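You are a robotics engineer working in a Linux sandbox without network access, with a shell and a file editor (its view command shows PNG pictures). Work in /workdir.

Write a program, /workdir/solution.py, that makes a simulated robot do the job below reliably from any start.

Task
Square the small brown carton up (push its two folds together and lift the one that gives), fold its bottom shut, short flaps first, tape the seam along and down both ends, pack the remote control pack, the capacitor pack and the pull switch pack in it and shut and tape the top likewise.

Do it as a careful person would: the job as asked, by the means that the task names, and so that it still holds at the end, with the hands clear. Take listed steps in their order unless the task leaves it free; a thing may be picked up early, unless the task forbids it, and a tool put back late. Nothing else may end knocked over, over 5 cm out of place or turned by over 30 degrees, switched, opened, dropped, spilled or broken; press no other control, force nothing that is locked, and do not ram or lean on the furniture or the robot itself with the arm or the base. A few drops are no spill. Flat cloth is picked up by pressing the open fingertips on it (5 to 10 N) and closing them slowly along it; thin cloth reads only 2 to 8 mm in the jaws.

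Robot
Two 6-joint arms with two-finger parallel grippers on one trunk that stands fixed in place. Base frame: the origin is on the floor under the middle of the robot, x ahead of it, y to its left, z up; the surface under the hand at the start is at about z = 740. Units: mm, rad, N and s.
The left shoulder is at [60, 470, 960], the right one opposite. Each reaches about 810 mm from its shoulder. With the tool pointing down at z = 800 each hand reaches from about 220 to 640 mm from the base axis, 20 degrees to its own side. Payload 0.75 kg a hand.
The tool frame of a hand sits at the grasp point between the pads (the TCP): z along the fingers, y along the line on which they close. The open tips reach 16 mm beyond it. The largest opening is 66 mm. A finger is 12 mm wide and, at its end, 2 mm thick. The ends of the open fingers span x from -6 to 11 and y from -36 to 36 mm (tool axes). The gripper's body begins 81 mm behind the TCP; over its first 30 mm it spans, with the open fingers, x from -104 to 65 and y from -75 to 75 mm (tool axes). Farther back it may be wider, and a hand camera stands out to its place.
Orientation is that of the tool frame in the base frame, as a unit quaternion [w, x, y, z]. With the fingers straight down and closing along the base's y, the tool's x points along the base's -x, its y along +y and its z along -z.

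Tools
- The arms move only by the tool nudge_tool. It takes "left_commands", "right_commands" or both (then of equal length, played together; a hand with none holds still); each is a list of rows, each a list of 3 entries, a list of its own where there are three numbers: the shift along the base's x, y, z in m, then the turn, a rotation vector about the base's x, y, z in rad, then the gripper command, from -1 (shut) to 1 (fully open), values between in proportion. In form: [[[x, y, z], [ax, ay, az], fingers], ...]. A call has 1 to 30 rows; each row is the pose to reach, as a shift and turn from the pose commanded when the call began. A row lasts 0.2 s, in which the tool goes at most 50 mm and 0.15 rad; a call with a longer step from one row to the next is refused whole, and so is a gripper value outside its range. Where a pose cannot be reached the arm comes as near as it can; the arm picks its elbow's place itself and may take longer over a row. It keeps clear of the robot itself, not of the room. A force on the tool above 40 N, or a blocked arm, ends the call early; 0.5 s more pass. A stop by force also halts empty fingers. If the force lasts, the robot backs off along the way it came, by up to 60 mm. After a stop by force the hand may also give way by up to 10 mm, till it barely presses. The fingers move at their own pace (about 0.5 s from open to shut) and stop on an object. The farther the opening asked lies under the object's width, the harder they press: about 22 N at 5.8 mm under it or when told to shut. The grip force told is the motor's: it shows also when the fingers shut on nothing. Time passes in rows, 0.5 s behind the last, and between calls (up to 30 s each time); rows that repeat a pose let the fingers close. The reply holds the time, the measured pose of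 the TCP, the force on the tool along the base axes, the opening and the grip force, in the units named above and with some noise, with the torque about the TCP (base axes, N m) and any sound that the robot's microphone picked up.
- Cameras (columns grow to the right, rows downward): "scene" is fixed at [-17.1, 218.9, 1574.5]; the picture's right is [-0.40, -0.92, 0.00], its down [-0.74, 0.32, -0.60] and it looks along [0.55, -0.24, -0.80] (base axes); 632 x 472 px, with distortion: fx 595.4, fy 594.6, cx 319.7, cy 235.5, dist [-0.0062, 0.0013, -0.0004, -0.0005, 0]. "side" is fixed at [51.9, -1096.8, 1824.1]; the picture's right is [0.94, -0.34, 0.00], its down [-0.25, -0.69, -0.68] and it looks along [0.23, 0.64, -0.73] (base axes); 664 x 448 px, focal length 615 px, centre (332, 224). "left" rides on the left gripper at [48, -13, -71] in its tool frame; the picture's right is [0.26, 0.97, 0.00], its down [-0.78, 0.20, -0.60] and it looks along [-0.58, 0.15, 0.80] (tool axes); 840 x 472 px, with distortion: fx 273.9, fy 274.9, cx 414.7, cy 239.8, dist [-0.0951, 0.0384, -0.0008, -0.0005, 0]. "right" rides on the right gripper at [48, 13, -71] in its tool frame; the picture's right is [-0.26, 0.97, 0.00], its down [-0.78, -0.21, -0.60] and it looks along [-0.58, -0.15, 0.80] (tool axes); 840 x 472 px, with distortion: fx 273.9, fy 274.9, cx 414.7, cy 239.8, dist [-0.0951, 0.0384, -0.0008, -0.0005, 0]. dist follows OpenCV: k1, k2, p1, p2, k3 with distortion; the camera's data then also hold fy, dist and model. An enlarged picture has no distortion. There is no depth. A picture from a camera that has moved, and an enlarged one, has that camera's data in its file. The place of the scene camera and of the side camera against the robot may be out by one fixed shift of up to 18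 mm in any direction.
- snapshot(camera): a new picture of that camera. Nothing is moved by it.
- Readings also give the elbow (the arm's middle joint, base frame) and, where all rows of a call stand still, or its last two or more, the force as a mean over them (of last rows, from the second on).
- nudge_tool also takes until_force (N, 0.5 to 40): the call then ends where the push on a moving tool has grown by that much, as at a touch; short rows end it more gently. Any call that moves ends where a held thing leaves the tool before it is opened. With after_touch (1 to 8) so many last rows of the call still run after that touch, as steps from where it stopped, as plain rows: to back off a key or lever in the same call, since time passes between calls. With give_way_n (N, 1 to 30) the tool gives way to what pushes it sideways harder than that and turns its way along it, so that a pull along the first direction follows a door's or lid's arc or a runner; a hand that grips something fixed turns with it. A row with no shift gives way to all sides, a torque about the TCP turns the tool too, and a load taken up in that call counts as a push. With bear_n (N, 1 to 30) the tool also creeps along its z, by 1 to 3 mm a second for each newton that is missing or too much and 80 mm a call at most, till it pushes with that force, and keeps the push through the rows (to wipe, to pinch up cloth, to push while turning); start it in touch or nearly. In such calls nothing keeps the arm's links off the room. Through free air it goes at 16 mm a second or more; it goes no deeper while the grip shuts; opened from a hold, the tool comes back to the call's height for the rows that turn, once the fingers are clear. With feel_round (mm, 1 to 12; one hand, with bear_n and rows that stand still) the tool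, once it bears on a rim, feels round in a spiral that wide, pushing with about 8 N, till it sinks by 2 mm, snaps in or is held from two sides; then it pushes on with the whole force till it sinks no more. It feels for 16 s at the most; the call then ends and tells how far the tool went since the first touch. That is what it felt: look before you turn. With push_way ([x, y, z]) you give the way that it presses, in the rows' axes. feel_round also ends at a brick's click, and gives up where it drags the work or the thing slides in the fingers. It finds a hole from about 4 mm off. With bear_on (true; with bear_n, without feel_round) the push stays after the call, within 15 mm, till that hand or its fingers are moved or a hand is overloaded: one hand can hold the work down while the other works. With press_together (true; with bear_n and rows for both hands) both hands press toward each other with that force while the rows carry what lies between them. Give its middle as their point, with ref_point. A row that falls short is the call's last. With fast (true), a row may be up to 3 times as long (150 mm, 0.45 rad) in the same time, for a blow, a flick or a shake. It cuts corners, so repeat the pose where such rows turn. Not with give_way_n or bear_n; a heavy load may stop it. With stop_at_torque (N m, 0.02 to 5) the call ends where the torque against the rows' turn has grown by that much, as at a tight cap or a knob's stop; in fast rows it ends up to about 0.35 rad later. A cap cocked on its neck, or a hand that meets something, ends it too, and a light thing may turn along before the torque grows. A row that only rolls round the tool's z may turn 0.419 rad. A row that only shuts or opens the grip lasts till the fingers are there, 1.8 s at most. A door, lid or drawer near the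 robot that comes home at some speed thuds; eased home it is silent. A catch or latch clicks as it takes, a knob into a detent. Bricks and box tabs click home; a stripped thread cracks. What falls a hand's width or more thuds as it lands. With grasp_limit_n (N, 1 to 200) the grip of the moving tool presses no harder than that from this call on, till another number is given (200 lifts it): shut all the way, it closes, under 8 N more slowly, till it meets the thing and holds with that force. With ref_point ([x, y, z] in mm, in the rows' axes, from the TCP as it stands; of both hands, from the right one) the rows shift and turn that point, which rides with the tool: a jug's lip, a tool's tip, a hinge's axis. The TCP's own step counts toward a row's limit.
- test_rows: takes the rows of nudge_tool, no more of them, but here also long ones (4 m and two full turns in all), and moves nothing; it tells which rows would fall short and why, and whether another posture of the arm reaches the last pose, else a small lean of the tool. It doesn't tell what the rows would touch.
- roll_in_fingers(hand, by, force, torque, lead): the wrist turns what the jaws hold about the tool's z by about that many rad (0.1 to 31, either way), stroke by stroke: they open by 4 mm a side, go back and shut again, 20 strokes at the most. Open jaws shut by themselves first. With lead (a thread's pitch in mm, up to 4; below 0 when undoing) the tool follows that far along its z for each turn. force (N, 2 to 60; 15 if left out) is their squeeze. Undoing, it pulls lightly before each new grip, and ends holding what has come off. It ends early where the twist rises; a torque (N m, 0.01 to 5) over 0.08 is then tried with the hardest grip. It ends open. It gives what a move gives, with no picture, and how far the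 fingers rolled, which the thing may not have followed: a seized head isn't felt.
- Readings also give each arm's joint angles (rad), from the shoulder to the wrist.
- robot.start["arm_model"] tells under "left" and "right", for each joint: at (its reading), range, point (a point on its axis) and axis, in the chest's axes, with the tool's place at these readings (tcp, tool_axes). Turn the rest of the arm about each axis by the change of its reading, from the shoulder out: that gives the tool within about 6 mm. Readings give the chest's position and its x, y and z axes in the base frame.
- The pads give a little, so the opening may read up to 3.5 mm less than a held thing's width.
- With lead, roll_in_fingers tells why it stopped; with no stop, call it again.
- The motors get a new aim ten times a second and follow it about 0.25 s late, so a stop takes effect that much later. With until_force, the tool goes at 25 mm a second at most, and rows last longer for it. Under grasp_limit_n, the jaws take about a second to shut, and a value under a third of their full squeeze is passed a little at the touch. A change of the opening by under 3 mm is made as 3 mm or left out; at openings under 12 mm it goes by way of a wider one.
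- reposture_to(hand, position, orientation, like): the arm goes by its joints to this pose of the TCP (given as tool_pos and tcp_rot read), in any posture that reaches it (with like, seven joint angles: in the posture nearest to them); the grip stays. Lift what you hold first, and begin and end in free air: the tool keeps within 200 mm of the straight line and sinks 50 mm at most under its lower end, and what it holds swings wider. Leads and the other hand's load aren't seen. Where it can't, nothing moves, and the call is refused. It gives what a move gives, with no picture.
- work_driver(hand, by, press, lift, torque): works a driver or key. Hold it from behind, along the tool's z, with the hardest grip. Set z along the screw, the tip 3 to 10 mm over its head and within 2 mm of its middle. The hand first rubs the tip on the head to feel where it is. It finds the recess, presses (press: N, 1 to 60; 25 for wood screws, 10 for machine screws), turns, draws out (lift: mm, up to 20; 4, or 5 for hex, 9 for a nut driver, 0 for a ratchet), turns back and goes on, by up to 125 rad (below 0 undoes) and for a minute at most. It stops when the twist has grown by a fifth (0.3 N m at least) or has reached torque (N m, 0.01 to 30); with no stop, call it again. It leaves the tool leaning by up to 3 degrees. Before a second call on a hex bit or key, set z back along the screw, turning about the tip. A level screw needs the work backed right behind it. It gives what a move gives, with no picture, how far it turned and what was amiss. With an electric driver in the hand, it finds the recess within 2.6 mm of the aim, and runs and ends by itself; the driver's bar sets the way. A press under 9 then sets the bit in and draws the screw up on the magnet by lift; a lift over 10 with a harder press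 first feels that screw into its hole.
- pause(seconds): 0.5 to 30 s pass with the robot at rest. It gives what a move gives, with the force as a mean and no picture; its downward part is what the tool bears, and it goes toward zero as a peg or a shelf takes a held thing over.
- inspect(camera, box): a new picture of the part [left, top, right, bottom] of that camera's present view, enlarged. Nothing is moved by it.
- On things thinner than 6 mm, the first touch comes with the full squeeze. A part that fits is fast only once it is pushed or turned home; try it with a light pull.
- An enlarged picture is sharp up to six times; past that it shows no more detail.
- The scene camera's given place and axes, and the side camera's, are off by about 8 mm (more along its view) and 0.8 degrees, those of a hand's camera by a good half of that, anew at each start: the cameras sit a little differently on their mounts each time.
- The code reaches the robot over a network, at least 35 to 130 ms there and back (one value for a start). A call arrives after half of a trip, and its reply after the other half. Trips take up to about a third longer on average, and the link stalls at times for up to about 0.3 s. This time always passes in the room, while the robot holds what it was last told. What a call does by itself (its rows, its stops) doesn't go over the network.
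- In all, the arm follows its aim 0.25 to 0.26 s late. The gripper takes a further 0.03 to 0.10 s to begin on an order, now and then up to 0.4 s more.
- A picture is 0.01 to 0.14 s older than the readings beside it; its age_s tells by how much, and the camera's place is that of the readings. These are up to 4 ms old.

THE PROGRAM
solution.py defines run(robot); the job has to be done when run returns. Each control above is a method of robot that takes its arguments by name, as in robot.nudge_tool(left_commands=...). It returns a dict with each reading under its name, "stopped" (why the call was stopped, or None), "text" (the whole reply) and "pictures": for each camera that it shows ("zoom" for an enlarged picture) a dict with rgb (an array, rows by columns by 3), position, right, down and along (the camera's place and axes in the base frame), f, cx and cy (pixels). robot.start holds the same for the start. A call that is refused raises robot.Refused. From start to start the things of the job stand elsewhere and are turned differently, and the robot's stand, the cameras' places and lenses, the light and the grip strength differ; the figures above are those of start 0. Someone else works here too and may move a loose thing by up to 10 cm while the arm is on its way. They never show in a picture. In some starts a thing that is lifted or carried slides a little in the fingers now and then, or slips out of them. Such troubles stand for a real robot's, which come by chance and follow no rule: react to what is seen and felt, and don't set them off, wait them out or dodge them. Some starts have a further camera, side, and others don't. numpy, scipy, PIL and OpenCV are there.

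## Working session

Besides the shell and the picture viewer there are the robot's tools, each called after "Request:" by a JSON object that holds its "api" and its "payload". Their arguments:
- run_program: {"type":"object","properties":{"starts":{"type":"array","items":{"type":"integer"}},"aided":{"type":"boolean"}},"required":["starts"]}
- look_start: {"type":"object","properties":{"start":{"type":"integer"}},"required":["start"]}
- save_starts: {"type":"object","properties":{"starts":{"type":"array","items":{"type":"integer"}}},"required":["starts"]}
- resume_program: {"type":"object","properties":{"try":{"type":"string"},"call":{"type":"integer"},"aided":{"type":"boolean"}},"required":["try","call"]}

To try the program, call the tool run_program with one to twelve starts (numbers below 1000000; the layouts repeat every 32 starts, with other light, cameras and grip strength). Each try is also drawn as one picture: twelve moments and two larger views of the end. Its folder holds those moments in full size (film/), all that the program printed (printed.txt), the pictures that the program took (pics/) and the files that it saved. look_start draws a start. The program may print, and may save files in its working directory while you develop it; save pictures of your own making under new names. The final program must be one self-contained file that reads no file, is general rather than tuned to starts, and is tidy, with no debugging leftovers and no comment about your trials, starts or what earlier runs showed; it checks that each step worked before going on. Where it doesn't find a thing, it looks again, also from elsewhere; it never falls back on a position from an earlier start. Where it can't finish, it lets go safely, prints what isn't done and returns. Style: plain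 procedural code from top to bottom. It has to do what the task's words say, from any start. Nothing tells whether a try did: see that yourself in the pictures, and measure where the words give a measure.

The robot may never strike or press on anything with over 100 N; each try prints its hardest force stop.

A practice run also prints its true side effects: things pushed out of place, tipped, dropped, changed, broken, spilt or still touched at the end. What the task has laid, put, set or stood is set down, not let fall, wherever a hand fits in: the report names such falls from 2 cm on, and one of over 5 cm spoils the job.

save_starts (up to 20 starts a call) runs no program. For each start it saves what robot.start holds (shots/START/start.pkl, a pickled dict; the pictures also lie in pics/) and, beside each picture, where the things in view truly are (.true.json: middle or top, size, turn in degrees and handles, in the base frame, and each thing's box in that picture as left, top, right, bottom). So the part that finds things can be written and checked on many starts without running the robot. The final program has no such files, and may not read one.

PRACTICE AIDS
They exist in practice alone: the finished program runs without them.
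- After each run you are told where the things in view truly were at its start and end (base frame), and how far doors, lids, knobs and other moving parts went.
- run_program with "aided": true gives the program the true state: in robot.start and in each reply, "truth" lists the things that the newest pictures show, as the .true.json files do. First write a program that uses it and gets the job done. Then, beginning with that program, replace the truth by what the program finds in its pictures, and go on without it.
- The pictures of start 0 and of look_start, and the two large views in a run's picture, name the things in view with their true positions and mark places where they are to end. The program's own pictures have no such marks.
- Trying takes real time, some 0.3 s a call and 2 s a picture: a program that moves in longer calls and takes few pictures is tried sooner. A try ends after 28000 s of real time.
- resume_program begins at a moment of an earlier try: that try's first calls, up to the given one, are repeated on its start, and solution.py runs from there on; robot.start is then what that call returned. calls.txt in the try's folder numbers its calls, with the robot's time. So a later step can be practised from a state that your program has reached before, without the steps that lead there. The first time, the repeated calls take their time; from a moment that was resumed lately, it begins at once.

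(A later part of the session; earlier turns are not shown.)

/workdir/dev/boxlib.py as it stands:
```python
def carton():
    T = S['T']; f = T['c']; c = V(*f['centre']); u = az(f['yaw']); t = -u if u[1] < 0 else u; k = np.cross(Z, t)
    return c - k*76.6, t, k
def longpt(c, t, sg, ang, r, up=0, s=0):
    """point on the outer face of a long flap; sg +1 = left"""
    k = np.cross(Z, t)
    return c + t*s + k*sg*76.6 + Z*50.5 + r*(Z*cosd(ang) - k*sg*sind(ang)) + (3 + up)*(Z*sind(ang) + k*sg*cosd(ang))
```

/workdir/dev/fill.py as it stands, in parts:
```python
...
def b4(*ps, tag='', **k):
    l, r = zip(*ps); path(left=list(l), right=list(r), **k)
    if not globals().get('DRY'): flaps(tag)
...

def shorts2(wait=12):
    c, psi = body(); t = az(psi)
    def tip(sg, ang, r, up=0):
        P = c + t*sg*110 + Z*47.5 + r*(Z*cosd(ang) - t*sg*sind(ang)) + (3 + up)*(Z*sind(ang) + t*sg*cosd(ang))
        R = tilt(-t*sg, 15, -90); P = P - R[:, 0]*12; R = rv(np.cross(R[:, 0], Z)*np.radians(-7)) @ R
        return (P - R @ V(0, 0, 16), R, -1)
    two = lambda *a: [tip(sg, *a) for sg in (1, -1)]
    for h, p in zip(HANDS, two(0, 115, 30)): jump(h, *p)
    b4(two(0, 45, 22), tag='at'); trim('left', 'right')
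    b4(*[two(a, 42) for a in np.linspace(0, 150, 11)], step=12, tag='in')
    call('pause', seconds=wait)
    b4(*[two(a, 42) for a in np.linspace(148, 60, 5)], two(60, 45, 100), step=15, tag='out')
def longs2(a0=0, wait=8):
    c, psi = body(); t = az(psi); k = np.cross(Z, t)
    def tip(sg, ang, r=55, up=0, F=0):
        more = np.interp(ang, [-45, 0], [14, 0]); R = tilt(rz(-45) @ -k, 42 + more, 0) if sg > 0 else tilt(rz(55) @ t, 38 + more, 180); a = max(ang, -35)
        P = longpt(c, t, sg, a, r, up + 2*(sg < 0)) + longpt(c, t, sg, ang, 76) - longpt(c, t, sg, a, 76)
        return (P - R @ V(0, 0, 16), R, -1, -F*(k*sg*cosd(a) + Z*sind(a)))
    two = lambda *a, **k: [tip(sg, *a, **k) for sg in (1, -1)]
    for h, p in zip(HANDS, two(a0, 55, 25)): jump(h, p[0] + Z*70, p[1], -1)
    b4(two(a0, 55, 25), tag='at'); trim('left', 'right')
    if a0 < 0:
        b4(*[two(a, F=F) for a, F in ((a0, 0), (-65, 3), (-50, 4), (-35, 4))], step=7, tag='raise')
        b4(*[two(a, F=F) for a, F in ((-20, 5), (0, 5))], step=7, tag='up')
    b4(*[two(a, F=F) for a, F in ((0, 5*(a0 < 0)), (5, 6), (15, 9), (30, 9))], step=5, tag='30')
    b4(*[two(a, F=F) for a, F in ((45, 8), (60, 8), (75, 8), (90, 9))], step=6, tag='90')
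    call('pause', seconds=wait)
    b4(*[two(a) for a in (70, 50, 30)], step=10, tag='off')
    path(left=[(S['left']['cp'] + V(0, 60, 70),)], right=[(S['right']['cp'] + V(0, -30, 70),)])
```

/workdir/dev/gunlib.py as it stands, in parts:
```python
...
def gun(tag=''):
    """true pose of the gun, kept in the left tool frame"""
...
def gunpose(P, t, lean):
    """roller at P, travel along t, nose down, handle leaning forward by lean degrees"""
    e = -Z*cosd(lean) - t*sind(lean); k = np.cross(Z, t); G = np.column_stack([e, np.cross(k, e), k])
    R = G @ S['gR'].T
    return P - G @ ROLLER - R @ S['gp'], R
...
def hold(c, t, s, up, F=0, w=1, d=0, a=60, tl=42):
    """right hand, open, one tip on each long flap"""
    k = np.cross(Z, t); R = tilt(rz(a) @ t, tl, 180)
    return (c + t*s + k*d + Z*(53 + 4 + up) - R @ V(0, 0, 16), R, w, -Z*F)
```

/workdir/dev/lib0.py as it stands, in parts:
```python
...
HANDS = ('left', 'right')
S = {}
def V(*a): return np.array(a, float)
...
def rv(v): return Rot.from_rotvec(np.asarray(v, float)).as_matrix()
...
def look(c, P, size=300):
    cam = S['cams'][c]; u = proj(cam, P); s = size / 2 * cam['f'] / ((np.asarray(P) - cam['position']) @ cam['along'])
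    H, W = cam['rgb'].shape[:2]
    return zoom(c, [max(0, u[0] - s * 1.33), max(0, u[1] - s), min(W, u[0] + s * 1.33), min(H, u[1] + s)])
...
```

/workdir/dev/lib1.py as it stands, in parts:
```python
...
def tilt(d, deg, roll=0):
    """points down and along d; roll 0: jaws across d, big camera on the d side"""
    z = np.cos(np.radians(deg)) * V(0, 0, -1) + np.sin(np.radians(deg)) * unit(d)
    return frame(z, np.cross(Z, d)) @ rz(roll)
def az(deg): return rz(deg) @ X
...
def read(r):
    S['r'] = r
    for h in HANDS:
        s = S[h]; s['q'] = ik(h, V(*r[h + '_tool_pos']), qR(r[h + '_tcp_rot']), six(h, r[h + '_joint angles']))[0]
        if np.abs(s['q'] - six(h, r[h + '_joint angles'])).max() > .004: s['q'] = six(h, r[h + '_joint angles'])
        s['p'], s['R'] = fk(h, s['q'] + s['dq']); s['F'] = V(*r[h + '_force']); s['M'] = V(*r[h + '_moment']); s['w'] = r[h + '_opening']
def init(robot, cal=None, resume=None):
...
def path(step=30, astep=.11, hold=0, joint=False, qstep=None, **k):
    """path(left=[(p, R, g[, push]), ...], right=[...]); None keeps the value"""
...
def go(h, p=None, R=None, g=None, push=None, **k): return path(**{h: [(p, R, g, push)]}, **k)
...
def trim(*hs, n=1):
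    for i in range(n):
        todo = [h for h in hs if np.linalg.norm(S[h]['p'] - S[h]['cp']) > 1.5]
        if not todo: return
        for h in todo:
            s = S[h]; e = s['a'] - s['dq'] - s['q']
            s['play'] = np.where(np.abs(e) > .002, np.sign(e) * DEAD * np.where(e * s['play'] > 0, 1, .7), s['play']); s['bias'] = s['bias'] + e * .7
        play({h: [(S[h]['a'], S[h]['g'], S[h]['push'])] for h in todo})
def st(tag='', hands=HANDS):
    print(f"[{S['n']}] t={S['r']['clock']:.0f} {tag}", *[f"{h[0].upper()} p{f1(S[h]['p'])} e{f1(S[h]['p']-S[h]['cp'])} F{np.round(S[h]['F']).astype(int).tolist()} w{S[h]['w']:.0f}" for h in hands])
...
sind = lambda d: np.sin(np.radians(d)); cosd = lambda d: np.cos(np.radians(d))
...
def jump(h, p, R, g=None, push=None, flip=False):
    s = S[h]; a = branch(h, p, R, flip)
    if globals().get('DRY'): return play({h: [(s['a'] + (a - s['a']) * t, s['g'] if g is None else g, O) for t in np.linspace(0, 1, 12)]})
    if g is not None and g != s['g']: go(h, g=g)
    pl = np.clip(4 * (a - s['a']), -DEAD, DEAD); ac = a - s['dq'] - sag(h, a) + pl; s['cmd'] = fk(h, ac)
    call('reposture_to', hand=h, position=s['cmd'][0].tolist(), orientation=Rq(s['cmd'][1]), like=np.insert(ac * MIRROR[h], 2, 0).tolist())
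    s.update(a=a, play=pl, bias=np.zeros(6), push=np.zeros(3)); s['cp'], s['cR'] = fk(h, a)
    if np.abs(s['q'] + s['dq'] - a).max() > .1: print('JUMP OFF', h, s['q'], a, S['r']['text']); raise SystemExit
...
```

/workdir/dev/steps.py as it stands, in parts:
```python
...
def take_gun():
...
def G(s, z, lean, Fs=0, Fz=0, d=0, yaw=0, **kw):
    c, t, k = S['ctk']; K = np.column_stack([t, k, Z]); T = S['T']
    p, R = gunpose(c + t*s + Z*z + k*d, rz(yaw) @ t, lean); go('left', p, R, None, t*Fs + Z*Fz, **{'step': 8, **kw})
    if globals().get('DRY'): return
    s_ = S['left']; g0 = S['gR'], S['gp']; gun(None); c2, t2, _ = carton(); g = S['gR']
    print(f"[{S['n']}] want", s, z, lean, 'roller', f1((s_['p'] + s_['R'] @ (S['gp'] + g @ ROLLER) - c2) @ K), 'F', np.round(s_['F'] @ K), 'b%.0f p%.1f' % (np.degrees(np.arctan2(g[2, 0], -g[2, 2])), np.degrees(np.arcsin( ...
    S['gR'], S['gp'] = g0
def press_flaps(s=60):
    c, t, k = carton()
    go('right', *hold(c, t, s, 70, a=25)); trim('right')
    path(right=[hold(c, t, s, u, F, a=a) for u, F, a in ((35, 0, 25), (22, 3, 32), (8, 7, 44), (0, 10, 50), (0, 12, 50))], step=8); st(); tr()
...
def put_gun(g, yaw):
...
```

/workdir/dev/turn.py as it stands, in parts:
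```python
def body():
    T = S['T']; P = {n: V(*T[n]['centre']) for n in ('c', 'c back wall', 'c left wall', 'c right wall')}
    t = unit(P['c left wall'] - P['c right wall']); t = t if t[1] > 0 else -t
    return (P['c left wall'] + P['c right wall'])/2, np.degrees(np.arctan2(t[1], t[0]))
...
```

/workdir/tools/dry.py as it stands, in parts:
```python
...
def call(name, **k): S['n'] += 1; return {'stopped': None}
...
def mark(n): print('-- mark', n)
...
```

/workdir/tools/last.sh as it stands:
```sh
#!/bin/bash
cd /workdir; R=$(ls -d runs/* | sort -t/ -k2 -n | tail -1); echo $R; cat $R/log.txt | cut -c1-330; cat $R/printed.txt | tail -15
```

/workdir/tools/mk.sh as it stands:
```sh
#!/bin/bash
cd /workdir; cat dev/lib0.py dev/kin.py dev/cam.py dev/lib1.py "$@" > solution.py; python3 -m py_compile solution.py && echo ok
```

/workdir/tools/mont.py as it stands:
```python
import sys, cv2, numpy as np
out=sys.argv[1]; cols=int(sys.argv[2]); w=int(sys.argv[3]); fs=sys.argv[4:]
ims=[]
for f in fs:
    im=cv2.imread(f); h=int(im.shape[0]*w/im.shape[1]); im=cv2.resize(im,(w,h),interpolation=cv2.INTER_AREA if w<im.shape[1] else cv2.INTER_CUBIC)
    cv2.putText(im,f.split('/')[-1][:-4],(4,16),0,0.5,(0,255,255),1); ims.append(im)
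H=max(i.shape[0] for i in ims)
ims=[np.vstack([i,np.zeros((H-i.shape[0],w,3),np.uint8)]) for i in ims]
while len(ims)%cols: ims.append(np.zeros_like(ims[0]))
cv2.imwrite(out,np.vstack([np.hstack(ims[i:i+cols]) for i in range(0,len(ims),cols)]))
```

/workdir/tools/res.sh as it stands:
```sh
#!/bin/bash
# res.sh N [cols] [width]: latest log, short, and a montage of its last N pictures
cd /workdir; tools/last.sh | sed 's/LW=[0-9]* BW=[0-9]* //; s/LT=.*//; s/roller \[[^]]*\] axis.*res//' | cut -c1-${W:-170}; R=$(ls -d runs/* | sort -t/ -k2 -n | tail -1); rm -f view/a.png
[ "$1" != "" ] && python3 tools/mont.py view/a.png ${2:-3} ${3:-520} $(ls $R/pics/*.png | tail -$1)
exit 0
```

```bash
cd /workdir; W=150 tools/res.sh 1 1 600
```

```text
runs/059_start24
[0.0, 0.0, 0.0] [-0.6, -1.4] l [133. -14. 107.] F[ 0. -1.  3.] r [-137.    9.  108.] F[ 1. -0.  3.]
[0.0, 0.0, 0.0] [1.1, 3.4] l [118. -11. 102.] F[  2. -11.   0.] r [-112.   14.  104.] F[-6. -3.  0.]
[0.7, 0.0, 0.0] [6.5, 6.8] l [110. -10. 102.] F[ 1. -5. -4.] r [-107.   14.  104.] F[-7. -2. -2.]
[0.7, 0.7, 0.0] [11.7, 11.1] l [105. -11. 102.] F[  4. -10.   0.] r [-103.   14.  104.] F[-11.  -3.   0.]
[0.7, 0.7, 0.0] [14.3, 20.6] l [102. -10. 102.] F[ 5. -6.  0.] r [-94.  14. 101.] F[-10.  -3.   2.]
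[0.7, 0.7, 0.0] [29.4, 32.4] l [ 89. -10.  95.] F[3. 4. 3.] r [-83.  14.  97.] F[-8. -2.  2.]
[0.7, 0.7, 0.0] [44.6, 48.0] l [ 78. -10.  87.] F[ 2. -0.  6.] r [-71.  14.  87.] F[-9. -3.  3.]
[0.7, 0.7, 0.0] [62.8, 60.7] l [ 67. -10.  73.] F[ 1. -2.  7.] r [-65.  14.  76.] F[-4. -1.  5.]
[0.7, 0.7, 0.0] [80.8, 78.3] l [ 61. -10.  57.] F[-1. -2.  6.] r [-62.  13.  61.] F[2. 1. 7.]
```

```bash
cd /workdir; python3 - <<'E'
s=open('/workdir/dev/fill.py').read()
a=s.index("def shorts2"); b=s.index("def longs2")
s=s[:a]+'''def shorts2(wait=12):
    c, psi = body(); t = az(psi)
    def tip(sg, ang, r, up=0, F=0):
        n = Z*sind(ang) + t*sg*cosd(ang); P = c + t*sg*110 + Z*47.5 + r*(Z*cosd(ang) - t*sg*sind(ang)) + (3 + up)*n
        R = tilt(-t*sg, 15, -90); P = P - R[:, 0]*12; R = rv(np.cross(R[:, 0], Z)*np.radians(-7)) @ R
        return (P - R @ V(0, 0, 16), R, -1, -F*n)
    two = lambda *a: [tip(sg, *a) for sg in (1, -1)]
    for h, p in zip(HANDS, two(0, 115, 30)): jump(h, *p)
    b4(two(0, 58, 22), tag='at'); trim('left', 'right')
    b4(*[two(a, r, 0, F) for a, r, F in ((0, 58, 0), (5, 58, 2), (10, 58, 4), (20, 57, 4), (30, 55, 4), (45, 52, 4))], step=3.5, tag='45')
    b4(*[two(a, r, 0, 4) for a, r in ((60, 48), (80, 45), (100, 42), (120, 42), (135, 42), (146, 42))], step=7, tag='in')
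    call('pause', seconds=wait); b4(two(146, 42), tag='held')
    b4(*[two(a, 42) for a in np.linspace(148, 60, 5)], two(60, 45, 100), step=15, tag='out')
'''+s[b:]+'''
def seal():
    c, psi = body(); t = az(psi); k = np.cross(Z, t); S['ctk'] = c, t, k
    press_flaps(60)
    S['box'] = (c - Z*(c[2] - 740 - 53)/2, np.column_stack([t, k, Z]), V(113, 78, (c[2] - 740 + 53)/2))
    if not globals().get('DRY'): c, psi = body(); t = az(psi); k = np.cross(Z, t); S['ctk'] = c, t, k
    path(left=[gunpose(c - t*160 + k*130 + Z*(946 - c[2]), t, 0), gunpose(c - t*155 + Z*70, t, 0), gunpose(c - t*150 + Z*5, t, 0)]); trim('left'); st(); gun(); mark('t')
    G(-134, 5, 0); G(-128, 5, 0, 4); G(-128, 5, 0, 8); G(-128, 15, 0, 8); G(-128, 35, 0, 7); G(-128, 50, 0, 5.5)
    G(-128, 58, 0, 4); G(-127, 70, 0, 2); G(-115, 72, 3, 2); G(-100, 68, 6, 2, -2); G(-90, 65, 8, 2, -5)
    G(-50, 65, 10, 2, -5)
    path(right=[hold(c, t, 65, 40, a=45), hold(c, t, 80, 90, a=25, d=-120)], step=15)
    G(0, 65, 15, 2, -5); G(40, 65, 20, 2, -5); G(75, 65, 30, 2, -5)
    path(right=[hold(c, t, 60, 90, a=25, d=-140), hold(c, t, -70, 60, a=30, d=-120, tl=30), hold(c, t, -80, 25, a=30, tl=25, d=-20), hold(c, t, -80, 0, 0, a=30, tl=25, d=-20), hold(c, t, -80, 0, 12, a=30, tl=25, d=-20)], step=20); st()
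    G(100, 65, 44, 2, -5); G(113, 65, 52, 2, -4); G(122, 61, 54, 0, -4); G(126, 50, 54, -4, -3); G(126, 35, 54, -6, -2); G(126, 24, 54, -6)
    for s, z, l in ((126, 24, 44), (126, 24, 38), (126, 24, 32), (128, 24, 26)):
        G(s, z, l, -5)
        if 'snap' in S['r'].get('text', ''): break
    G(160, 30, 30); G(170, 80, 30)
    path(left=[(S['left']['cp'] + V(0, 40, 50),)], right=[(S['right']['cp'] + V(0, -60, 80), None, None, O)])
'''
open('/workdir/dev/fill.py','w').write(s)
s=open('/workdir/dev/steps.py').read().replace("'FB %.0f' % T['c front bottom']['now'], [n for n in S['seen'] if 'tape' in n and 'gun' not in n]","'FB %.0f FT %.0f' % (T['c front bottom']['now'], T['c front top']['now'])"); open('/workdir/dev/steps.py','w').write(s)
E
cat > dev/e38.py <<'E'
def run(robot):
    init(robot, resume='/workdir/runs/058_start24/a.pkl'); T = S['T']; S['box'] = None
    shorts2(); mark('a'); longs2(-77); mark('b')
    take_gun(); seal(); mark('c')
    put_gun(V(418, 355, 769), 10); go('right', V(330, -350, 980))
    look('side', V(340, 20, 820), 300); look('scene', V(340, 20, 820), 300)
E
L="dev/gunlib.py dev/boxlib.py dev/steps.py dev/turn.py dev/fill.py"; python3 tools/dry.py $L dev/e38.py 2>&1 | sed -n '/mark b/,$p' | cut -c1-150 | sed 's/J4.*J5/J5/'; tools/mk.sh $L dev/e38.py
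```

```text
-- mark b
L35 n12 gap 178 | l tab 175 D 359..371 J5 44..61 J6 81>149 
L36 n4 gap 312 | l tab 77 D 342..361 J5 42..56 J6 149>149 
L37 n5 gap 322 | l tab 27 D 338..341 J5 33..40 J6 149>149 
L37 n3 gap 334 | l tab 27 D 338..338 J5 33..33 J6 149>149 
L118 n12 gap 312 | l tab 38 D 338..365 J5 35..58 J6 149>149 
L39 n4 gap 312 | l tab 162 D 365..365 J5 58..58 J6 149>149 
L118 n5 gap 311 | l tab 182 D 373..413 J5 62..77 J6 149>149 
L43 n29 gap 259 | l tab 101 D 385..412 J5 53..76 J6 142>-51 
L43 n7 gap 224 | l tab 158 D 381..404 J5 54..64 J6 -47>-28 
L53 n5 gap 245 | r tab 185 D 476..487 J5 36..53 J6 108>124 
L54 n12 gap 277 | r tab 115 D 480..520 J5 32..52 J6 123>92 
L88 n18 gap 161 | l tab 44 stand 23 box 25 D 410..544 J5 47..69 J6 -34>-54 
-- mark t
L46 n2 gap 158 | l tab 44 stand 31 box 9 D 508..512 J5 45..46 J6 -54>-53 
L46 n1 gap 154 | l tab 44 stand 56 box 3 D 504..504 J5 44..44 J6 -53>-53 
L46 n1 gap 154 | l tab 44 stand 56 box 3 D 504..504 J5 44..44 J6 -53>-53 
L46 n2 gap 154 | l tab 48 box 3 D 506..508 J5 45..46 J6 -52>-52 
L46 n3 gap 154 | l tab 60 box 3 D 510..515 J5 46..48 J6 -51>-49 
L46 n2 gap 153 | l tab 81 box 3 D 518..521 J5 50..51 J6 -48>-47 
L46 n1 gap 152 | l tab 96 box 5 D 524..524 J5 52..52 J6 -46>-46 
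L46 n2 gap 150 | l tab 102 box 6 D 527..529 J5 53..54 J6 -46>-45 
L46 n3 gap 140 | l tab 109 box 6 D 516..525 J5 50..52 J6 -45>-43 
L46 n4 gap 131 | l tab 107 box 2 D 500..512 J5 45..48 J6 -43>-40 
L46 n3 gap 125 | l tab 104 box -1 D 490..496 J5 41..43 J6 -40>-38 
L46 n6 gap 113 | l tab 104 box -1 D 472..486 J5 37..41 J6 -36>-29 
L92 n20 gap 4 | r tab 118 box 27 D 508..518 J5 38..51 J6 94>134 
L46 n9 gap 43 | l tab 104 box -1 D 454..469 J5 34..37 J6 -27>-9 
L46 n8 gap 43 | l tab 104 box -1 D 447..452 J5 34..36 J6 -6>10 
L46 n9 gap 42 | l tab 104 box -1 D 446..449 J5 37..44 J6 13>30 
L94 n18 gap 58 | r tab 123 box 18 D 400..500 J5 30..38 J6 131>153 
L46 n9 gap 84 | l tab 103 box -2 D 449..462 J5 46..58 J6 32>40 
L46 n5 gap 137 | l tab 104 box -1 D 465..475 J5 59..65 J6 41>42 
L46 n3 gap 164 | l tab 100 box 0 D 477..481 J5 66..67 J6 43>43 
L46 n2 gap 174 | l tab 89 box -0 D 480..480 J5 67..67 J6 44>45 
L46 n2 gap 176 | l tab 74 box -0 D 477..479 J5 66..67 J6 46>47 
L46 n2 gap 176 | l tab 63 box -0 D 475..476 J5 66..66 J6 48>49 
L46 n5 gap 156 | l tab 62 box -1 D 462..472 J5 58..64 J6 49>48 
L46 n3 gap 143 | l tab 63 box -0 D 455..459 J5 53..56 J6 47>46 
L46 n3 gap 130 | l tab 63 box 0 D 449..453 J5 48..51 J6 45>43 
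L46 n3 gap 120 | l tab 63 box 1 D 444..447 J5 43..46 J6 42>39 
L46 n6 gap 126 | l tab 64 box 8 D 446..461 J5 44..50 J6 40>43 
L46 n7 gap 161 | l tab 76 D 465..485 J5 51..57 J6 41>35 
L100 n4 gap 191 | l tab 132 D 488..500 J5 32..41 J6 152>150 
-- mark c
L64 n12 gap 247 | l tab 139 D 407..493 J5 58..65 J6 25>-48 
L65 n29 gap 313 | l tab 52 D 408..446 J5 58..72 J6 -41>152 
L65 n5 gap 371 | l tab 2 D 427..442 J5 64..71 J6 152>152 
L67 n10 gap 362 | l tab -48 D 382..425 J5 52..63 J6 152>149 
L68 n16 gap 362 | l tab -143 D 342..377 J5 33..51 J6 149>146 
L69 n3 gap 370 | l tab -143 D 342..342 J5 33..33 J6 146>146 
L118 n5 gap 344 | l tab 52 D 343..372 J5 38..60 J6 146>146 
{'name': 'red tape gun', 'centre': [411.0, 361.0, 769.0], 'size': [307.0, 125.0, 58.0], 'yaw': 8.0, 'tilt': 0, 'foot_top_z': [740.0, 798.0], 'handles'
L5 n8 gap 373 | r tab 207 D 319..365 J5 42..61 J6 145>104 
ok
```

```bash
cd /workdir; cat >> dev/fill.py <<'E'
def carton():
    c, psi = body(); t = az(psi); return c, t, np.cross(Z, t)
E
sed -i 's/    G(-50, 65, 10, 2, -5)/    G(-72, 65, 8, 2, -5)/' dev/fill.py
L="dev/gunlib.py dev/boxlib.py dev/steps.py dev/turn.py dev/fill.py"; python3 tools/dry.py $L dev/e38.py 2>&1 | sed -n '/L53/,/L94/p' | cut -c1-150 | sed 's/J4.*J5/J5/' | awk 'NR<4 || NR>13'; tools/mk.sh $L dev/e38.py
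```

```text
L53 n5 gap 127 | r tab 185 D 475..494 J5 28..50 J6 111>153 
L54 n12 gap 130 | r tab 115 D 487..512 J5 23..40 J6 153>105 
L88 n18 gap 65 | l tab 44 stand 23 box 25 D 410..544 J5 47..69 J6 -34>-54 
L46 n4 gap 28 | l tab 107 box 2 D 500..512 J5 45..48 J6 -43>-40 
L46 n3 gap 16 | l tab 104 box -1 D 490..496 J5 41..43 J6 -40>-38 
L46 n3 gap 4 | l tab 104 box -1 D 483..487 J5 40..41 J6 -37>-35 
L92 n12 gap 3 | r tab 128 box 24 D 508..514 J5 38..40 J6 109>134 
L46 n12 gap 43 | l tab 103 box -2 D 454..480 J5 34..39 J6 -33>-9 
L46 n8 gap 43 | l tab 104 box -1 D 447..452 J5 34..36 J6 -6>10 
L46 n9 gap 42 | l tab 104 box -1 D 446..449 J5 37..44 J6 13>30 
L94 n18 gap 58 | r tab 123 box 18 D 400..500 J5 30..38 J6 131>153 
ok
```

```bash
cd /workdir; sed -i 's/    G(-72, 65, 8, 2, -5)/    G(-82, 65, 8, 2, -5)/; s/press_flaps(60)/press_flaps(70)/; s/hold(c, t, 65, 40, a=45)/hold(c, t, 78, 40, a=45)/' dev/fill.py
L="dev/gunlib.py dev/boxlib.py dev/steps.py dev/turn.py dev/fill.py"; tools/mk.sh $L dev/e38.py
```

```text
ok
```

Request:
{"api": "resume_program", "payload": {"try": "058_start24", "call": 254, "aided": true}}

```text
start 24: the program ran to its end; ended at 679 s after 78 calls; force stops 0; side effects: none; picture: runs/060_start24/film.png
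truly, at the start (base frame, mm): small brown carton middle [378.0, 115.0, 742.0], turned -90.0 degrees; remote control pack middle [573.0, -40.0, 755.0], turned -91.0 degrees; small brown carton inside top [333.0, 115.0, 818.0], turned -90.0 degrees; capacitor pack middle [573.0, -215.0, 759.0], turned -88.0 degrees; pull switch pack middle [483.0, -225.0, 757.0], turned -91.0 degrees; small brown carton left bottom flap middle [293.0, 150.0, 748.0], turned to 0.0 degrees (shut 90.0, open 0.0); small brown carton left wall middle [378.0, 150.0, 748.0], turned to 2.0 degrees (shut 90.0, open 0.0); small brown carton front bottom flap middle [289.0, 115.0, 742.0], turned to 0.0 degrees (shut 90.0, open 0.0); small brown carton back bottom flap middle [289.0, -35.0, 751.0], turned to 0.0 degrees (shut 90.0, open 0.0); small brown carton right bottom flap middle [293.0, -70.0, 744.0], turned to -0.0 degrees (shut 90.0, open 0.0); small brown carton back wall middle [378.0, -35.0, 751.0], turned to 178.0 degrees (shut 90.0, open 0.0); small brown carton left top flap middle [463.0, 150.0, 748.0], turned to 0.0 degrees (shut 90.0, open 0.0); small brown carton right wall middle [378.0, -70.0, 744.0], turned to 2.0 degrees (shut 90.0, open 0.0); small brown carton front top flap middle [467.0, 115.0, 742.0], turned to 0.0 degrees (shut 90.0, open 0.0); small brown carton back top flap middle [467.0, -35.0, 751.0], turned to 0.0 degrees (shut 90.0, open 0.0); small brown carton right top flap middle [463.0, -70.0, 744.0], turned to -0.0 degrees (shut 90.0, open 0.0)
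truly, at the end (base frame, mm): small brown carton middle [468.0, 87.0, 792.0], turned 157.0 degrees; remote control pack middle [505.0, 118.0, 762.0], turned 153.0 degrees; small brown carton inside top [497.0, 158.0, 748.0], turned 157.0 degrees; capacitor pack middle [562.0, 167.0, 766.0], turned 159.0 degrees; pull switch pack middle [481.0, 209.0, 764.0], turned 159.0 degrees; red tape gun middle [413.0, 361.0, 769.0], turned 8.0 degrees; small brown carton right top flap middle [429.0, 187.0, 843.0], turned to 84.1 degrees (shut 90.0, open 0.0); small brown carton right wall middle [393.0, 202.0, 792.0], turned to 89.4 degrees (shut 90.0, open 0.0); small brown carton back top flap middle [520.0, 216.0, 878.0], turned to 22.7 degrees (shut 90.0, open 0.0); small brown carton back wall middle [526.0, 230.0, 792.0], turned to 90.6 degrees (shut 90.0, open 0.0); small brown carton right bottom flap middle [429.0, 187.0, 745.0], turned to 89.7 degrees (shut 90.0, open 0.0); small brown carton front top flap middle [475.0, 106.0, 875.0], turned to 32.2 degrees (shut 90.0, open 0.0); small brown carton back bottom flap middle [511.0, 195.0, 742.0], turned to 90.0 degrees (shut 90.0, open 0.0); small brown carton left top flap middle [565.0, 130.0, 842.0], turned to 85.6 degrees (shut 90.0, open 0.0); small brown carton front bottom flap middle [482.0, 123.0, 742.0], turned to 90.0 degrees (shut 90.0, open 0.0); small brown carton left bottom flap middle [564.0, 130.0, 745.0], turned to 89.7 degrees (shut 90.0, open 0.0)
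truly, parts that move: small brown carton left bottom flap turns from 90 (shut) to 0 (open) degrees: 0 at the start, 0 to 89.7 on the way, 89.7 at the end; small brown carton left wall turns from 90 (shut) to 0 (open) degrees: 2 at the start, 2 to 90.6 on the way, 89.4 at the end; small brown carton front bottom flap turns from 90 (shut) to 0 (open) degrees: 0 at the start, 0 to 90 on the way, 90 at the end; small brown carton back bottom flap turns from 90 (shut) to 0 (open) degrees: 0 at the start, 0 to 90 on the way, 90 at the end; small brown carton right bottom flap turns from 90 (shut) to 0 (open) degrees: -0 at the start, -0 to 89.7 on the way, 89.7 at the end; small brown carton back wall turns from 90 (shut) to 0 (open) degrees: 178 at the start, 89.4 to 178 on the way, 90.6 at the end; small brown carton left top flap turns from 90 (shut) to 0 (open) degrees: 0 at the start, -0.6 to 134.5 on the way, 85.6 at the end; small brown carton right wall turns from 90 (shut) to 0 (open) degrees: 2 at the start, 2 to 90.6 on the way, 89.4 at the end
```

```bash
cd /workdir; W=140 tools/res.sh 2 2 600
```

```text
runs/060_start24
   at [337.5, 20.0, 792.0] 44 tilt 90 ['-1', '-1', '-78', '-76'] l e[ 0. -2.  2.] F[ 1. -0.  2.] r e[ 0. -3.  2.] F[2. 1. 3.]
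   45 [337.5, 20.5, 792.0] 44 tilt 90 ['46', '47', '-78', '-76'] l e[-0.  2. -1.] F[3. 0. 7.] r e[2. 4. 2.] F[-4. -6.  4.]
   in [337.5, 20.5, 792.0] 44 tilt 90 ['134', '139', '-78', '-76'] l e[-6. -2.  2.] F[-3. -3.  6.] r e[3. 3. 3.] F[5. 6. 7.]
   held [337.5, 20.5, 792.0] 44 tilt 90 ['134', '135', '-77', '-76'] l e[-6. -2.  2.] F[-4.  1. -0.] r e[5. 5. 5.] F[ 1. -1. -1.]
   out [337.5, 20.5, 792.0] 44 tilt 90 ['81', '84', '-77', '-76'] l e[ 1.  1. -1.] F[ 0. -0. -4.] r e[-2.  1. -2.] F[ 2.  6. -2.]
MARK a call 265
   at [337.5, 20.5, 792.0] 44 tilt 90 ['81', '84', '-77', '-76'] l e[-1.  0. -0.] F[ 1. -0.  3.] r e[1. 0. 3.] F[ 0. -0.  3.]
   raise [338.5, 18.5, 793.5] 43 tilt 90 ['81', '84', '-22', '-26'] l e[ 4. -0.  4.] F[-0.  1. -6.] r e[-4.  4. -4.] F[ 1. -1. -5.]
   up [331.5, 24.5, 792.0] 43 tilt 90 ['81', '84', '8', '11'] l e[ 4. -1.  2.] F[-5.  6.  0.] r e[-8.  6. -3.] F[ 1. -0. -4.]
   30 [336.0, 18.5, 792.0] 46 tilt 90 ['82', '84', '20', '25'] l e[-2. -0.  5.] F[-12.  15.  12.] r e[11. -9. -3.] F[ 7. -9.  8.]
   90 [327.5, 21.5, 792.0] 42 tilt 90 ['90', '90', '90', '90'] l e[-4. -1.  4.] F[-8. 11. 20.] r e[ 1. -5. -1.] F[-2. -7. 16.]
   off [327.5, 21.5, 792.0] 42 tilt 90 ['86', '86', '36', '38'] l e[-1. -1. -1.] F[ 3. -4. -3.] r e[-1. -0. -4.] F[-1.  0. -4.]
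MARK b call 276
      gun  beta -0 pry -0.3 lean 0.1 tcp in gun [-42.6, -16.4, -7.9]  0.8 w 22.0
      gun  beta 48 pry -0.6 lean 0.0 tcp in gun [-48.9, -16.6, -12.6]  1.0 w 22.0
      gun  beta 48 pry -0.3 lean 0.3 tcp in gun [-48.5, -16.8, -12.3]  0.6 w 21.7
      gun  beta 47 pry -1.0 lean -0.4 tcp in gun [-49.7, -18.3, -14.2]  1.0 w 21.7
[290] t=602  L p[247.4, 198.3, 1171.6] e[-2.3, -0.3, 3.6] F[1, -2, -6] w22 R p[372.0, 65.9, 867.5] e[-7.6, 7.9, 6.6] F[-4, -1, 17] w66
       c [401, -39, 792] y-134 t90 RW?=89 LB=90 RB=90 FB=90 BB=90 
[292] t=607  L p[208.1, -105.0, 988.0] e[2.4, 0.4, 1.7] F[1, 2, -1] w22 R p[372.1, 65.9, 867.4] e[-7.5, 7.9, 6.5] F[-4, -1, 19] w66
      gun  beta 48 pry -0.7 lean 2.4 tcp in gun [-49.6, -19.3, -14.0]  0.6 w 21.7
MARK t call 292
[293] want -134 5 0 roller [-130.3, 0.8, -0.0] F [-5. -8. -4.] b48 p-0.6 e-49 w 21.7 box [0.0, 0.0, 0.0] 0 FB 90 FT 82
[294] want -128 5 0 roller [-126.8, 2.0, -2.3] F [ -9. -10.  -5.] b48 p-0.9 e-50 w 22.0 box [0.0, 0.0, 0.0] 0 FB 90 FT 82
[295] want -128 5 0 roller [-129.0, 5.5, -5.5] F [-10.  -8.  -4.] b47 p-5.5 e-51 w 22.4 box [0.0, 0.0, 0.0] 0 FB 90 FT 82
[296] want -128 15 0 roller [-128.1, 0.1, 6.1] F [-6. -2. -8.] b47 p-6.0 e-50 w 22.4 box [0.0, 0.0, 0.0] 0 FB 90 FT 82
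[297] want -128 35 0 roller [-129.0, -0.6, 26.0] F [-6. -1. -8.] b47 p-6.0 e-50 w 22.4 box [0.0, 0.0, 0.0] 0 FB 90 FT 82
[298] want -128 50 0 roller [-127.9, 0.4, 41.1] F [-4. -2. -8.] b48 p-5.8 e-50 w 22.4 box [0.0, 0.0, 0.0] 0 FB 90 FT 82
[299] want -128 58 0 roller [-127.7, -0.3, 48.4] F [-2. -2. -8.] b48 p-5.6 e-50 w 22.4 box [0.0, 0.0, 0.0] 0 FB 90 FT 82
[300] want -127 70 0 roller [-121.3, 1.5, 60.2] F [-0. -1. -8.] b48 p-2.8 e-51 w 22.0 box [0.0, 0.0, 0.0] 0 FB 90 FT 83
[301] want -115 72 3 roller [-121.1, 2.0, 63.2] F [ -8. -10.  -2.] b48 p-2.5 e-51 w 22.0 box [0.0, 0.0, 0.0] 0 FB 90 FT 83
[302] want -100 68 6 roller [-121.9, 7.8, 59.7] F [-8. -8. -2.] b47 p-2.7 e-51 w 22.0 box [0.0, 0.0, 0.0] 0 FB 90 FT 83
[303] want -90 65 8 roller [-120.9, 8.4, 59.5] F [ -9. -10.   0.] b47 p-2.8 e-52 w 22.0 box [0.0, 0.0, 0.0] 0 FB 90 FT 83
[304] want -82 65 8 roller [-122.1, 8.1, 60.0] F [ -9. -10.   0.] b47 p-4.6 e-51 w 22.0 box [0.0, 0.0, 0.0] 0 FB 90 FT 83
[306] want 0 65 15 roller [-120.7, 62.8, 50.0] F [-1. -8. -4.] b47 p-3.5 e-51 w 22.0 box [120.1, -53.6, 0.0] -16 FB 90 FT 32
[307] want 40 65 20 roller [-117.5, 71.7, 54.0] F [-3.  7. -6.] b47 p-3.2 e-51 w 22.0 box [156.8, -62.8, 0.0] -19 FB 90 FT 32
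[308] want 75 65 30 roller [-105.1, 69.0, 63.6] F [-5.  7. -2.] b48 p-2.9 e-51 w 22.0 box [172.8, -67.0, 0.0] -21 FB 90 FT 32
[309] t=636  L p[455.2, 102.4, 1032.2] e[0.9, -0.5, -2.7] F[-6, 1, -2] w22 R p[278.8, -60.9, 847.8] e[-4.4, -8.4, -15.7] F[2, 0, 1] w66
[310] want 100 65 44 roller [-68.9, 64.8, 62.8] F [-5.  6. -2.] b47 p-2.5 e-51 w 22.0 box [173.3, -64.8, 0.0] -22 FB 90 FT 32
[311] want 113 65 52 roller [-66.4, 58.8, 70.3] F [-7.  5.  1.] b47 p-3.1 e-51 w 22.0 box [173.7, -61.3, 0.0] -24 FB 90 FT 32
[312] want 122 61 54 roller [-67.8, 55.4, 70.4] F [-7.  6.  0.] b48 p-2.5 e-51 w 22.0 box [173.9, -59.5, 0.0] -25 FB 90 FT 32
[313] want 126 50 54 roller [-72.4, 54.1, 72.6] F [ 1. -3.  4.] b47 p-3.0 e-51 w 22.0 box [173.5, -59.2, 0.0] -25 FB 90 FT 32
[314] want 126 35 54 roller [-83.9, 44.8, 62.1] F [ 2. -4.  4.] b48 p-3.0 e-52 w 22.0 box [172.2, -52.9, 0.0] -27 FB 90 FT 32
[315] want 126 24 54 roller [-85.6, 43.5, 61.3] F [ 3. -3.  6.] b47 p-2.5 e-51 w 22.0 box [172.2, -52.9, 0.0] -27 FB 90 FT 32
[316] want 126 24 44 roller [-88.1, 44.4, 62.5] F [ 5. -8.  5.] b47 p-4.0 e-51 w 22.0 box [172.2, -52.9, 0.0] -27 FB 90 FT 32
[317] want 126 24 38 roller [-88.4, 45.0, 62.9] F [ 6. -7.  6.] b46 p-4.4 e-51 w 22.0 box [172.2, -52.9, 0.0] -27 FB 90 FT 32
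[318] want 126 24 32 roller [-90.6, 46.1, 63.0] F [ 5. -6.  8.] b45 p-4.8 e-51 w 22.0 box [172.2, -52.9, 0.0] -27 FB 90 FT 32
[319] want 128 24 26 roller [-90.8, 46.6, 62.3] F [ 4. -6. 10.] b45 p-4.4 e-50 w 22.4 box [172.2, -52.9, 0.0] -27 FB 90 FT 32
[320] want 160 30 30 roller [-32.1, 38.7, 43.9] F [-5.  4. -1.] b47 p-4.2 e-51 w 22.0 box [172.5, -44.0, 0.0] -31 FB 90 FT 32
[321] want 170 80 30 roller [-8.8, 43.5, 76.6] F [ 0. -2. -8.] b48 p-2.4 e-51 w 21.7 box [172.5, -44.0, 0.0] -31 FB 90 FT 32
MARK c call 322
      gun  beta 48 pry -1.1 lean -1.5 tcp in gun [-51.3, -16.3, -13.2]  0.7 w 21.7
      gun  beta 29 pry -0.8 lean -2.3 tcp in gun [-49.5, -16.4, -10.0]  1.1 w 22.0
[326] t=669  L p[406.1, 334.6, 851.8] e[0.9, -1.4, -0.5] F[5, -2, -4] w22 R p[281.7, -115.9, 940.4] e[-1.5, -3.4, -3.1] F[2, 3, 0] w66
      gun  beta 0 pry -1.0 lean 0.5 tcp in gun [-44.7, -16.6, -9.4]  0.8 w 22.0
[327] t=673  L p[374.4, 328.9, 759.6] e[2.8, -1.2, 2.6] F[-2, 2, 18] w22 R p[281.6, -116.1, 940.6] e[-1.6, -3.6, -2.9] F[1, 2, -2] w66
{'name': 'red tape gun', 'centre': [413.0, 361.0, 769.0], 'size': [307.0, 125.0, 58.0], 'yaw': 8.0, 'tilt': 0, 'foot_top_z': [740.0, 798.0],
```

View /workdir/view/a.png

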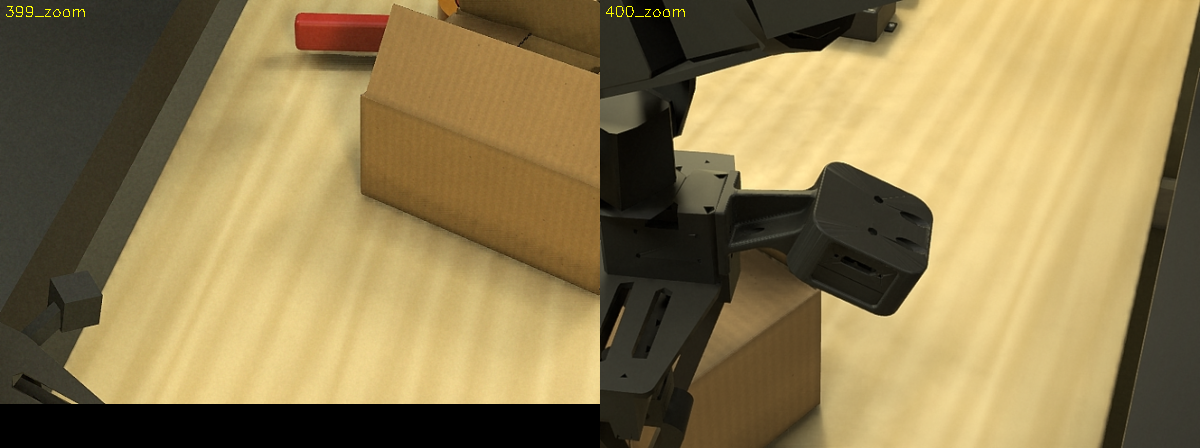

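```bash
cd /workdir; for r in 044 045 046 047; do echo == $r; grep -E "want|heard|MARK" runs/${r}_start24/log.txt | cut -c1-135 | head -12; done; cat dev/e23.py dev/e24.py
```

```text
== 044
MARK a call 85
MARK b call 100
[101] want -132 5 0 roller [-131.8, -3.6, -2.4] F [-5. -8. -3.] b47 p-1.0 e-50 w 21.7 box [-0.7, 0.7, 0.0] 0 FB 73 []
[102] want -125 5 0 roller [-129.4, -3.5, -4.4] F [-8. -9. -2.] b47 p-1.0 e-51 w 21.7 box [-0.7, 0.7, 0.0] 0 FB 73 []
[103] want -125 5 0 roller [-129.3, -5.2, -4.8] F [-8. -7. -4.] b47 p-1.3 e-50 w 21.7 box [-0.1, 1.4, 0.0] 0 FB 73 []
[105] want -125 25 0 roller [-131.5, -5.5, 14.3] F [-4. -1. -8.] b47 p-2.2 e-51 w 21.7 box [-0.1, 1.4, 0.0] 0 FB 73 []
[106] want -125 45 0 roller [-128.8, -7.0, 33.9] F [-4.  1. -8.] b47 p-1.4 e-50 w 21.7 box [-0.1, 1.4, 0.0] 0 FB 73 []
[108] want -125 53 0 roller [-129.8, -5.5, 46.6] F [ 0.  4. -6.] b47 p-1.8 e-50 w 21.7 box [-0.1, 1.4, 0.0] 0 FB 73 []
[109] want -122 61 0 roller [-129.6, -4.4, 50.9] F [-0.  3. -5.] b47 p-1.6 e-51 w 21.7 box [-0.1, 1.4, 0.0] 0 FB 73 []
[110] want -113 65 0 roller [-128.8, 1.0, 46.2] F [ -8. -10.  -2.] b47 p-1.3 e-50 w 21.7 box [-0.1, 1.4, 0.0] 0 FB 73 []
   TEXT ['heard: rip']
[111] want -95 65 0 roller [-130.9, 6.7, 45.3] F [-10.  -9.  -1.] b47 p-2.4 e-50 w 21.7 box [-0.1, 1.4, 0.0] 0 FB 73 []
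== 045
[114] want -128 48 0 roller [-141.4, -3.4, 43.6] F [ 5.  7. -7.] b48 p-2.1 e-52 w 21.7 box [7.4, -5.3, 0.0] 0 FB 90 []
[115] want -145 50 0 roller [-159.1, -3.7, 46.6] F [ 6.  8. -8.] b48 p-2.1 e-51 w 21.7 box [7.4, -5.3, 0.0] 0 FB 90 []
[117] want -175 55 0 roller [-188.5, -4.3, 49.9] F [ 7.  8. -9.] b49 p-2.0 e-52 w 21.7 box [7.4, -5.3, 0.0] 0 FB 90 []
   TEXT ['heard: snap']
[119] want -200 60 0 roller [-212.6, 43.5, 49.1] F [ -9. -10.  -1.] b48 p-2.0 e-51 w 21.7 box [7.4, -5.3, 0.0] 0 FB 90 []
== 046
MARK b call 100
[101] want -134 5 0 roller [-132.6, 5.4, -2.8] F [ -9. -10.  -2.] b46 p-0.7 e-50 w 21.7 box [0.0, 0.0, 0.0] 0 FB 90 []
[102] want -128 5 0 roller [-129.1, 4.6, -3.8] F [ -8. -10.  -2.] b46 p-0.8 e-50 w 21.7 box [0.0, 0.0, 0.0] 0 FB 90 []
[103] want -128 5 0 roller [-130.2, 5.8, -4.2] F [-10. -11.  -3.] b46 p-1.5 e-50 w 21.7 box [0.0, 0.0, 0.0] 0 FB 90 []
[104] want -128 5 0 roller [-130.0, 6.0, -5.4] F [-6. -3. -6.] b47 p-2.3 e-50 w 21.7 box [0.0, 0.0, 0.0] 0 FB 90 []
[105] want -128 5 0 roller [-128.2, 9.2, -5.2] F [-8. -4. -5.] b46 p-2.6 e-51 w 22.0 box [0.0, 0.0, 0.0] 0 FB 90 []
[106] want -128 5 0 roller [-129.1, 5.0, -5.3] F [-9. -5. -3.] b46 p-4.8 e-50 w 22.4 box [0.0, 0.0, 0.0] 0 FB 90 []
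[107] want -128 5 0 roller [-127.9, 1.6, -6.3] F [-11.  -7.  -2.] b46 p-7.3 e-51 w 23.2 box [0.0, 0.0, 0.0] 0 FB 90 []
   TEXT ['heard: rip']
[109] want -128 25 0 roller [-129.0, 0.2, 17.3] F [ 0.  6. -8.] b45 p-8.0 e-51 w 23.2 box [0.0, 0.0, 0.0] 0 FB 90 []
[110] want -128 45 0 roller [-129.5, 1.8, 40.0] F [ 2.  7. -9.] b45 p-8.1 e-51 w 23.2 box [0.0, 0.0, 0.0] 0 FB 90 []
[112] want -128 53 0 roller [-129.5, 0.3, 49.9] F [ 4.  8. -8.] b45 p-7.9 e-51 w 23.2 box [0.0, 0.0, 0.0] 0 FB 90 []
== 047
[101] want -134 5 0 roller [-133.3, 4.6, -2.8] F [ -9. -10.  -2.] b46 p-0.7 e-51 w 21.7 box [0.0, 0.0, 0.0] 0 FB 90 []
[102] want -128 5 0 roller [-128.0, 3.0, -3.5] F [-11. -10.  -2.] b46 p-0.7 e-50 w 21.7 box [0.0, 0.0, 0.0] 0 FB 90 []
[103] want -128 5 0 roller [-128.4, 5.7, -3.9] F [-9. -7. -4.] b46 p-1.5 e-50 w 22.0 box [0.0, 0.0, 0.0] 0 FB 90 []
[104] want -128 25 0 roller [-129.1, 0.3, 18.6] F [ 0.  4. -8.] b47 p-2.2 e-50 w 21.7 box [0.0, 0.0, 0.0] 0 FB 90 []
[105] want -128 45 0 roller [-130.8, 4.4, 42.1] F [ 3.  9. -9.] b46 p-2.5 e-50 w 21.7 box [0.0, 0.0, 0.0] 0 FB 90 []
[106] want -128 58 0 roller [-119.6, -4.4, 60.4] F [ 4.  8. -6.] b47 p-2.0 e-50 w 21.7 box [0.0, 0.0, 0.0] 0 FB 90 []
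[107] want -127 70 0 roller [-121.1, -0.9, 69.9] F [ 7. 10. -9.] b47 p-1.9 e-50 w 21.7 box [0.0, 0.0, 0.0] 0 FB 90 []
   TEXT ['heard: rip']
[109] want -115 72 3 roller [-105.0, -4.5, 66.2] F [ -8. -12.   1.] b47 p-1.6 e-50 w 21.7 box [0.0, 0.0, 0.0] 0 FB 90 []
   TEXT ['heard: rip']
[110] want -100 68 6 roller [-93.5, -1.8, 66.7] F [-7. -8.  3.] b47 p-2.3 e-50 w 21.7 box [0.0, 0.0, 0.0] 0 FB 90 []
[111] want -90 65 8 roller [-86.3, -1.9, 66.4] F [-6. -8.  6.] b47 p-1.9 e-50 w 21.7 box [0.0, 0.0, 0.0] 0 FB 90 []
def run(robot):
    init(robot, resume='/workdir/runs/044_start24/c.pkl'); T = S['T']; c, t, k = S['ctk']
    G(-128, 48, 0); G(-145, 50, 0); look('side', c - t*113 + Z*30, 120)
    G(-175, 55, 0); look('side', c - t*113 + Z*30, 160)
    G(-200, 60, 0, d=40); look('side', c - t*113 + Z*30, 220)
def run(robot):
    init(robot, resume='/workdir/runs/044_start24/a.pkl'); T = S['T']
    take_gun(); press_flaps()
    S['ctk'] = c, t, k = carton(); S['box'] = (c - Z*37, np.column_stack([t, k, Z]), V(113, 78, 90))
    path(left=[gunpose(c - t*160 + k*130 + Z*80, t, 0), gunpose(c - t*150 + Z*5, t, 0)]); trim('left'); st(); gun(); tr()
    mark('b')
    G(-134, 5, 0)
    for F in (0, 2, 4, 6, 8, 10): G(-128, 5, 0, F)
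    look('side', c - t*113, 160)
    G(-128, 25, 0, 8); G(-128, 45, 0, 8); look('side', c - t*113 + Z*30, 160)
    G(-128, 53, 0, 7); G(-125, 62, 0, 5, -4); G(-116, 65, 0, 2, -7); G(-100, 65, 0, 0, -8); look('side', c - t*113 + Z*30, 200)
    mark('c')
```

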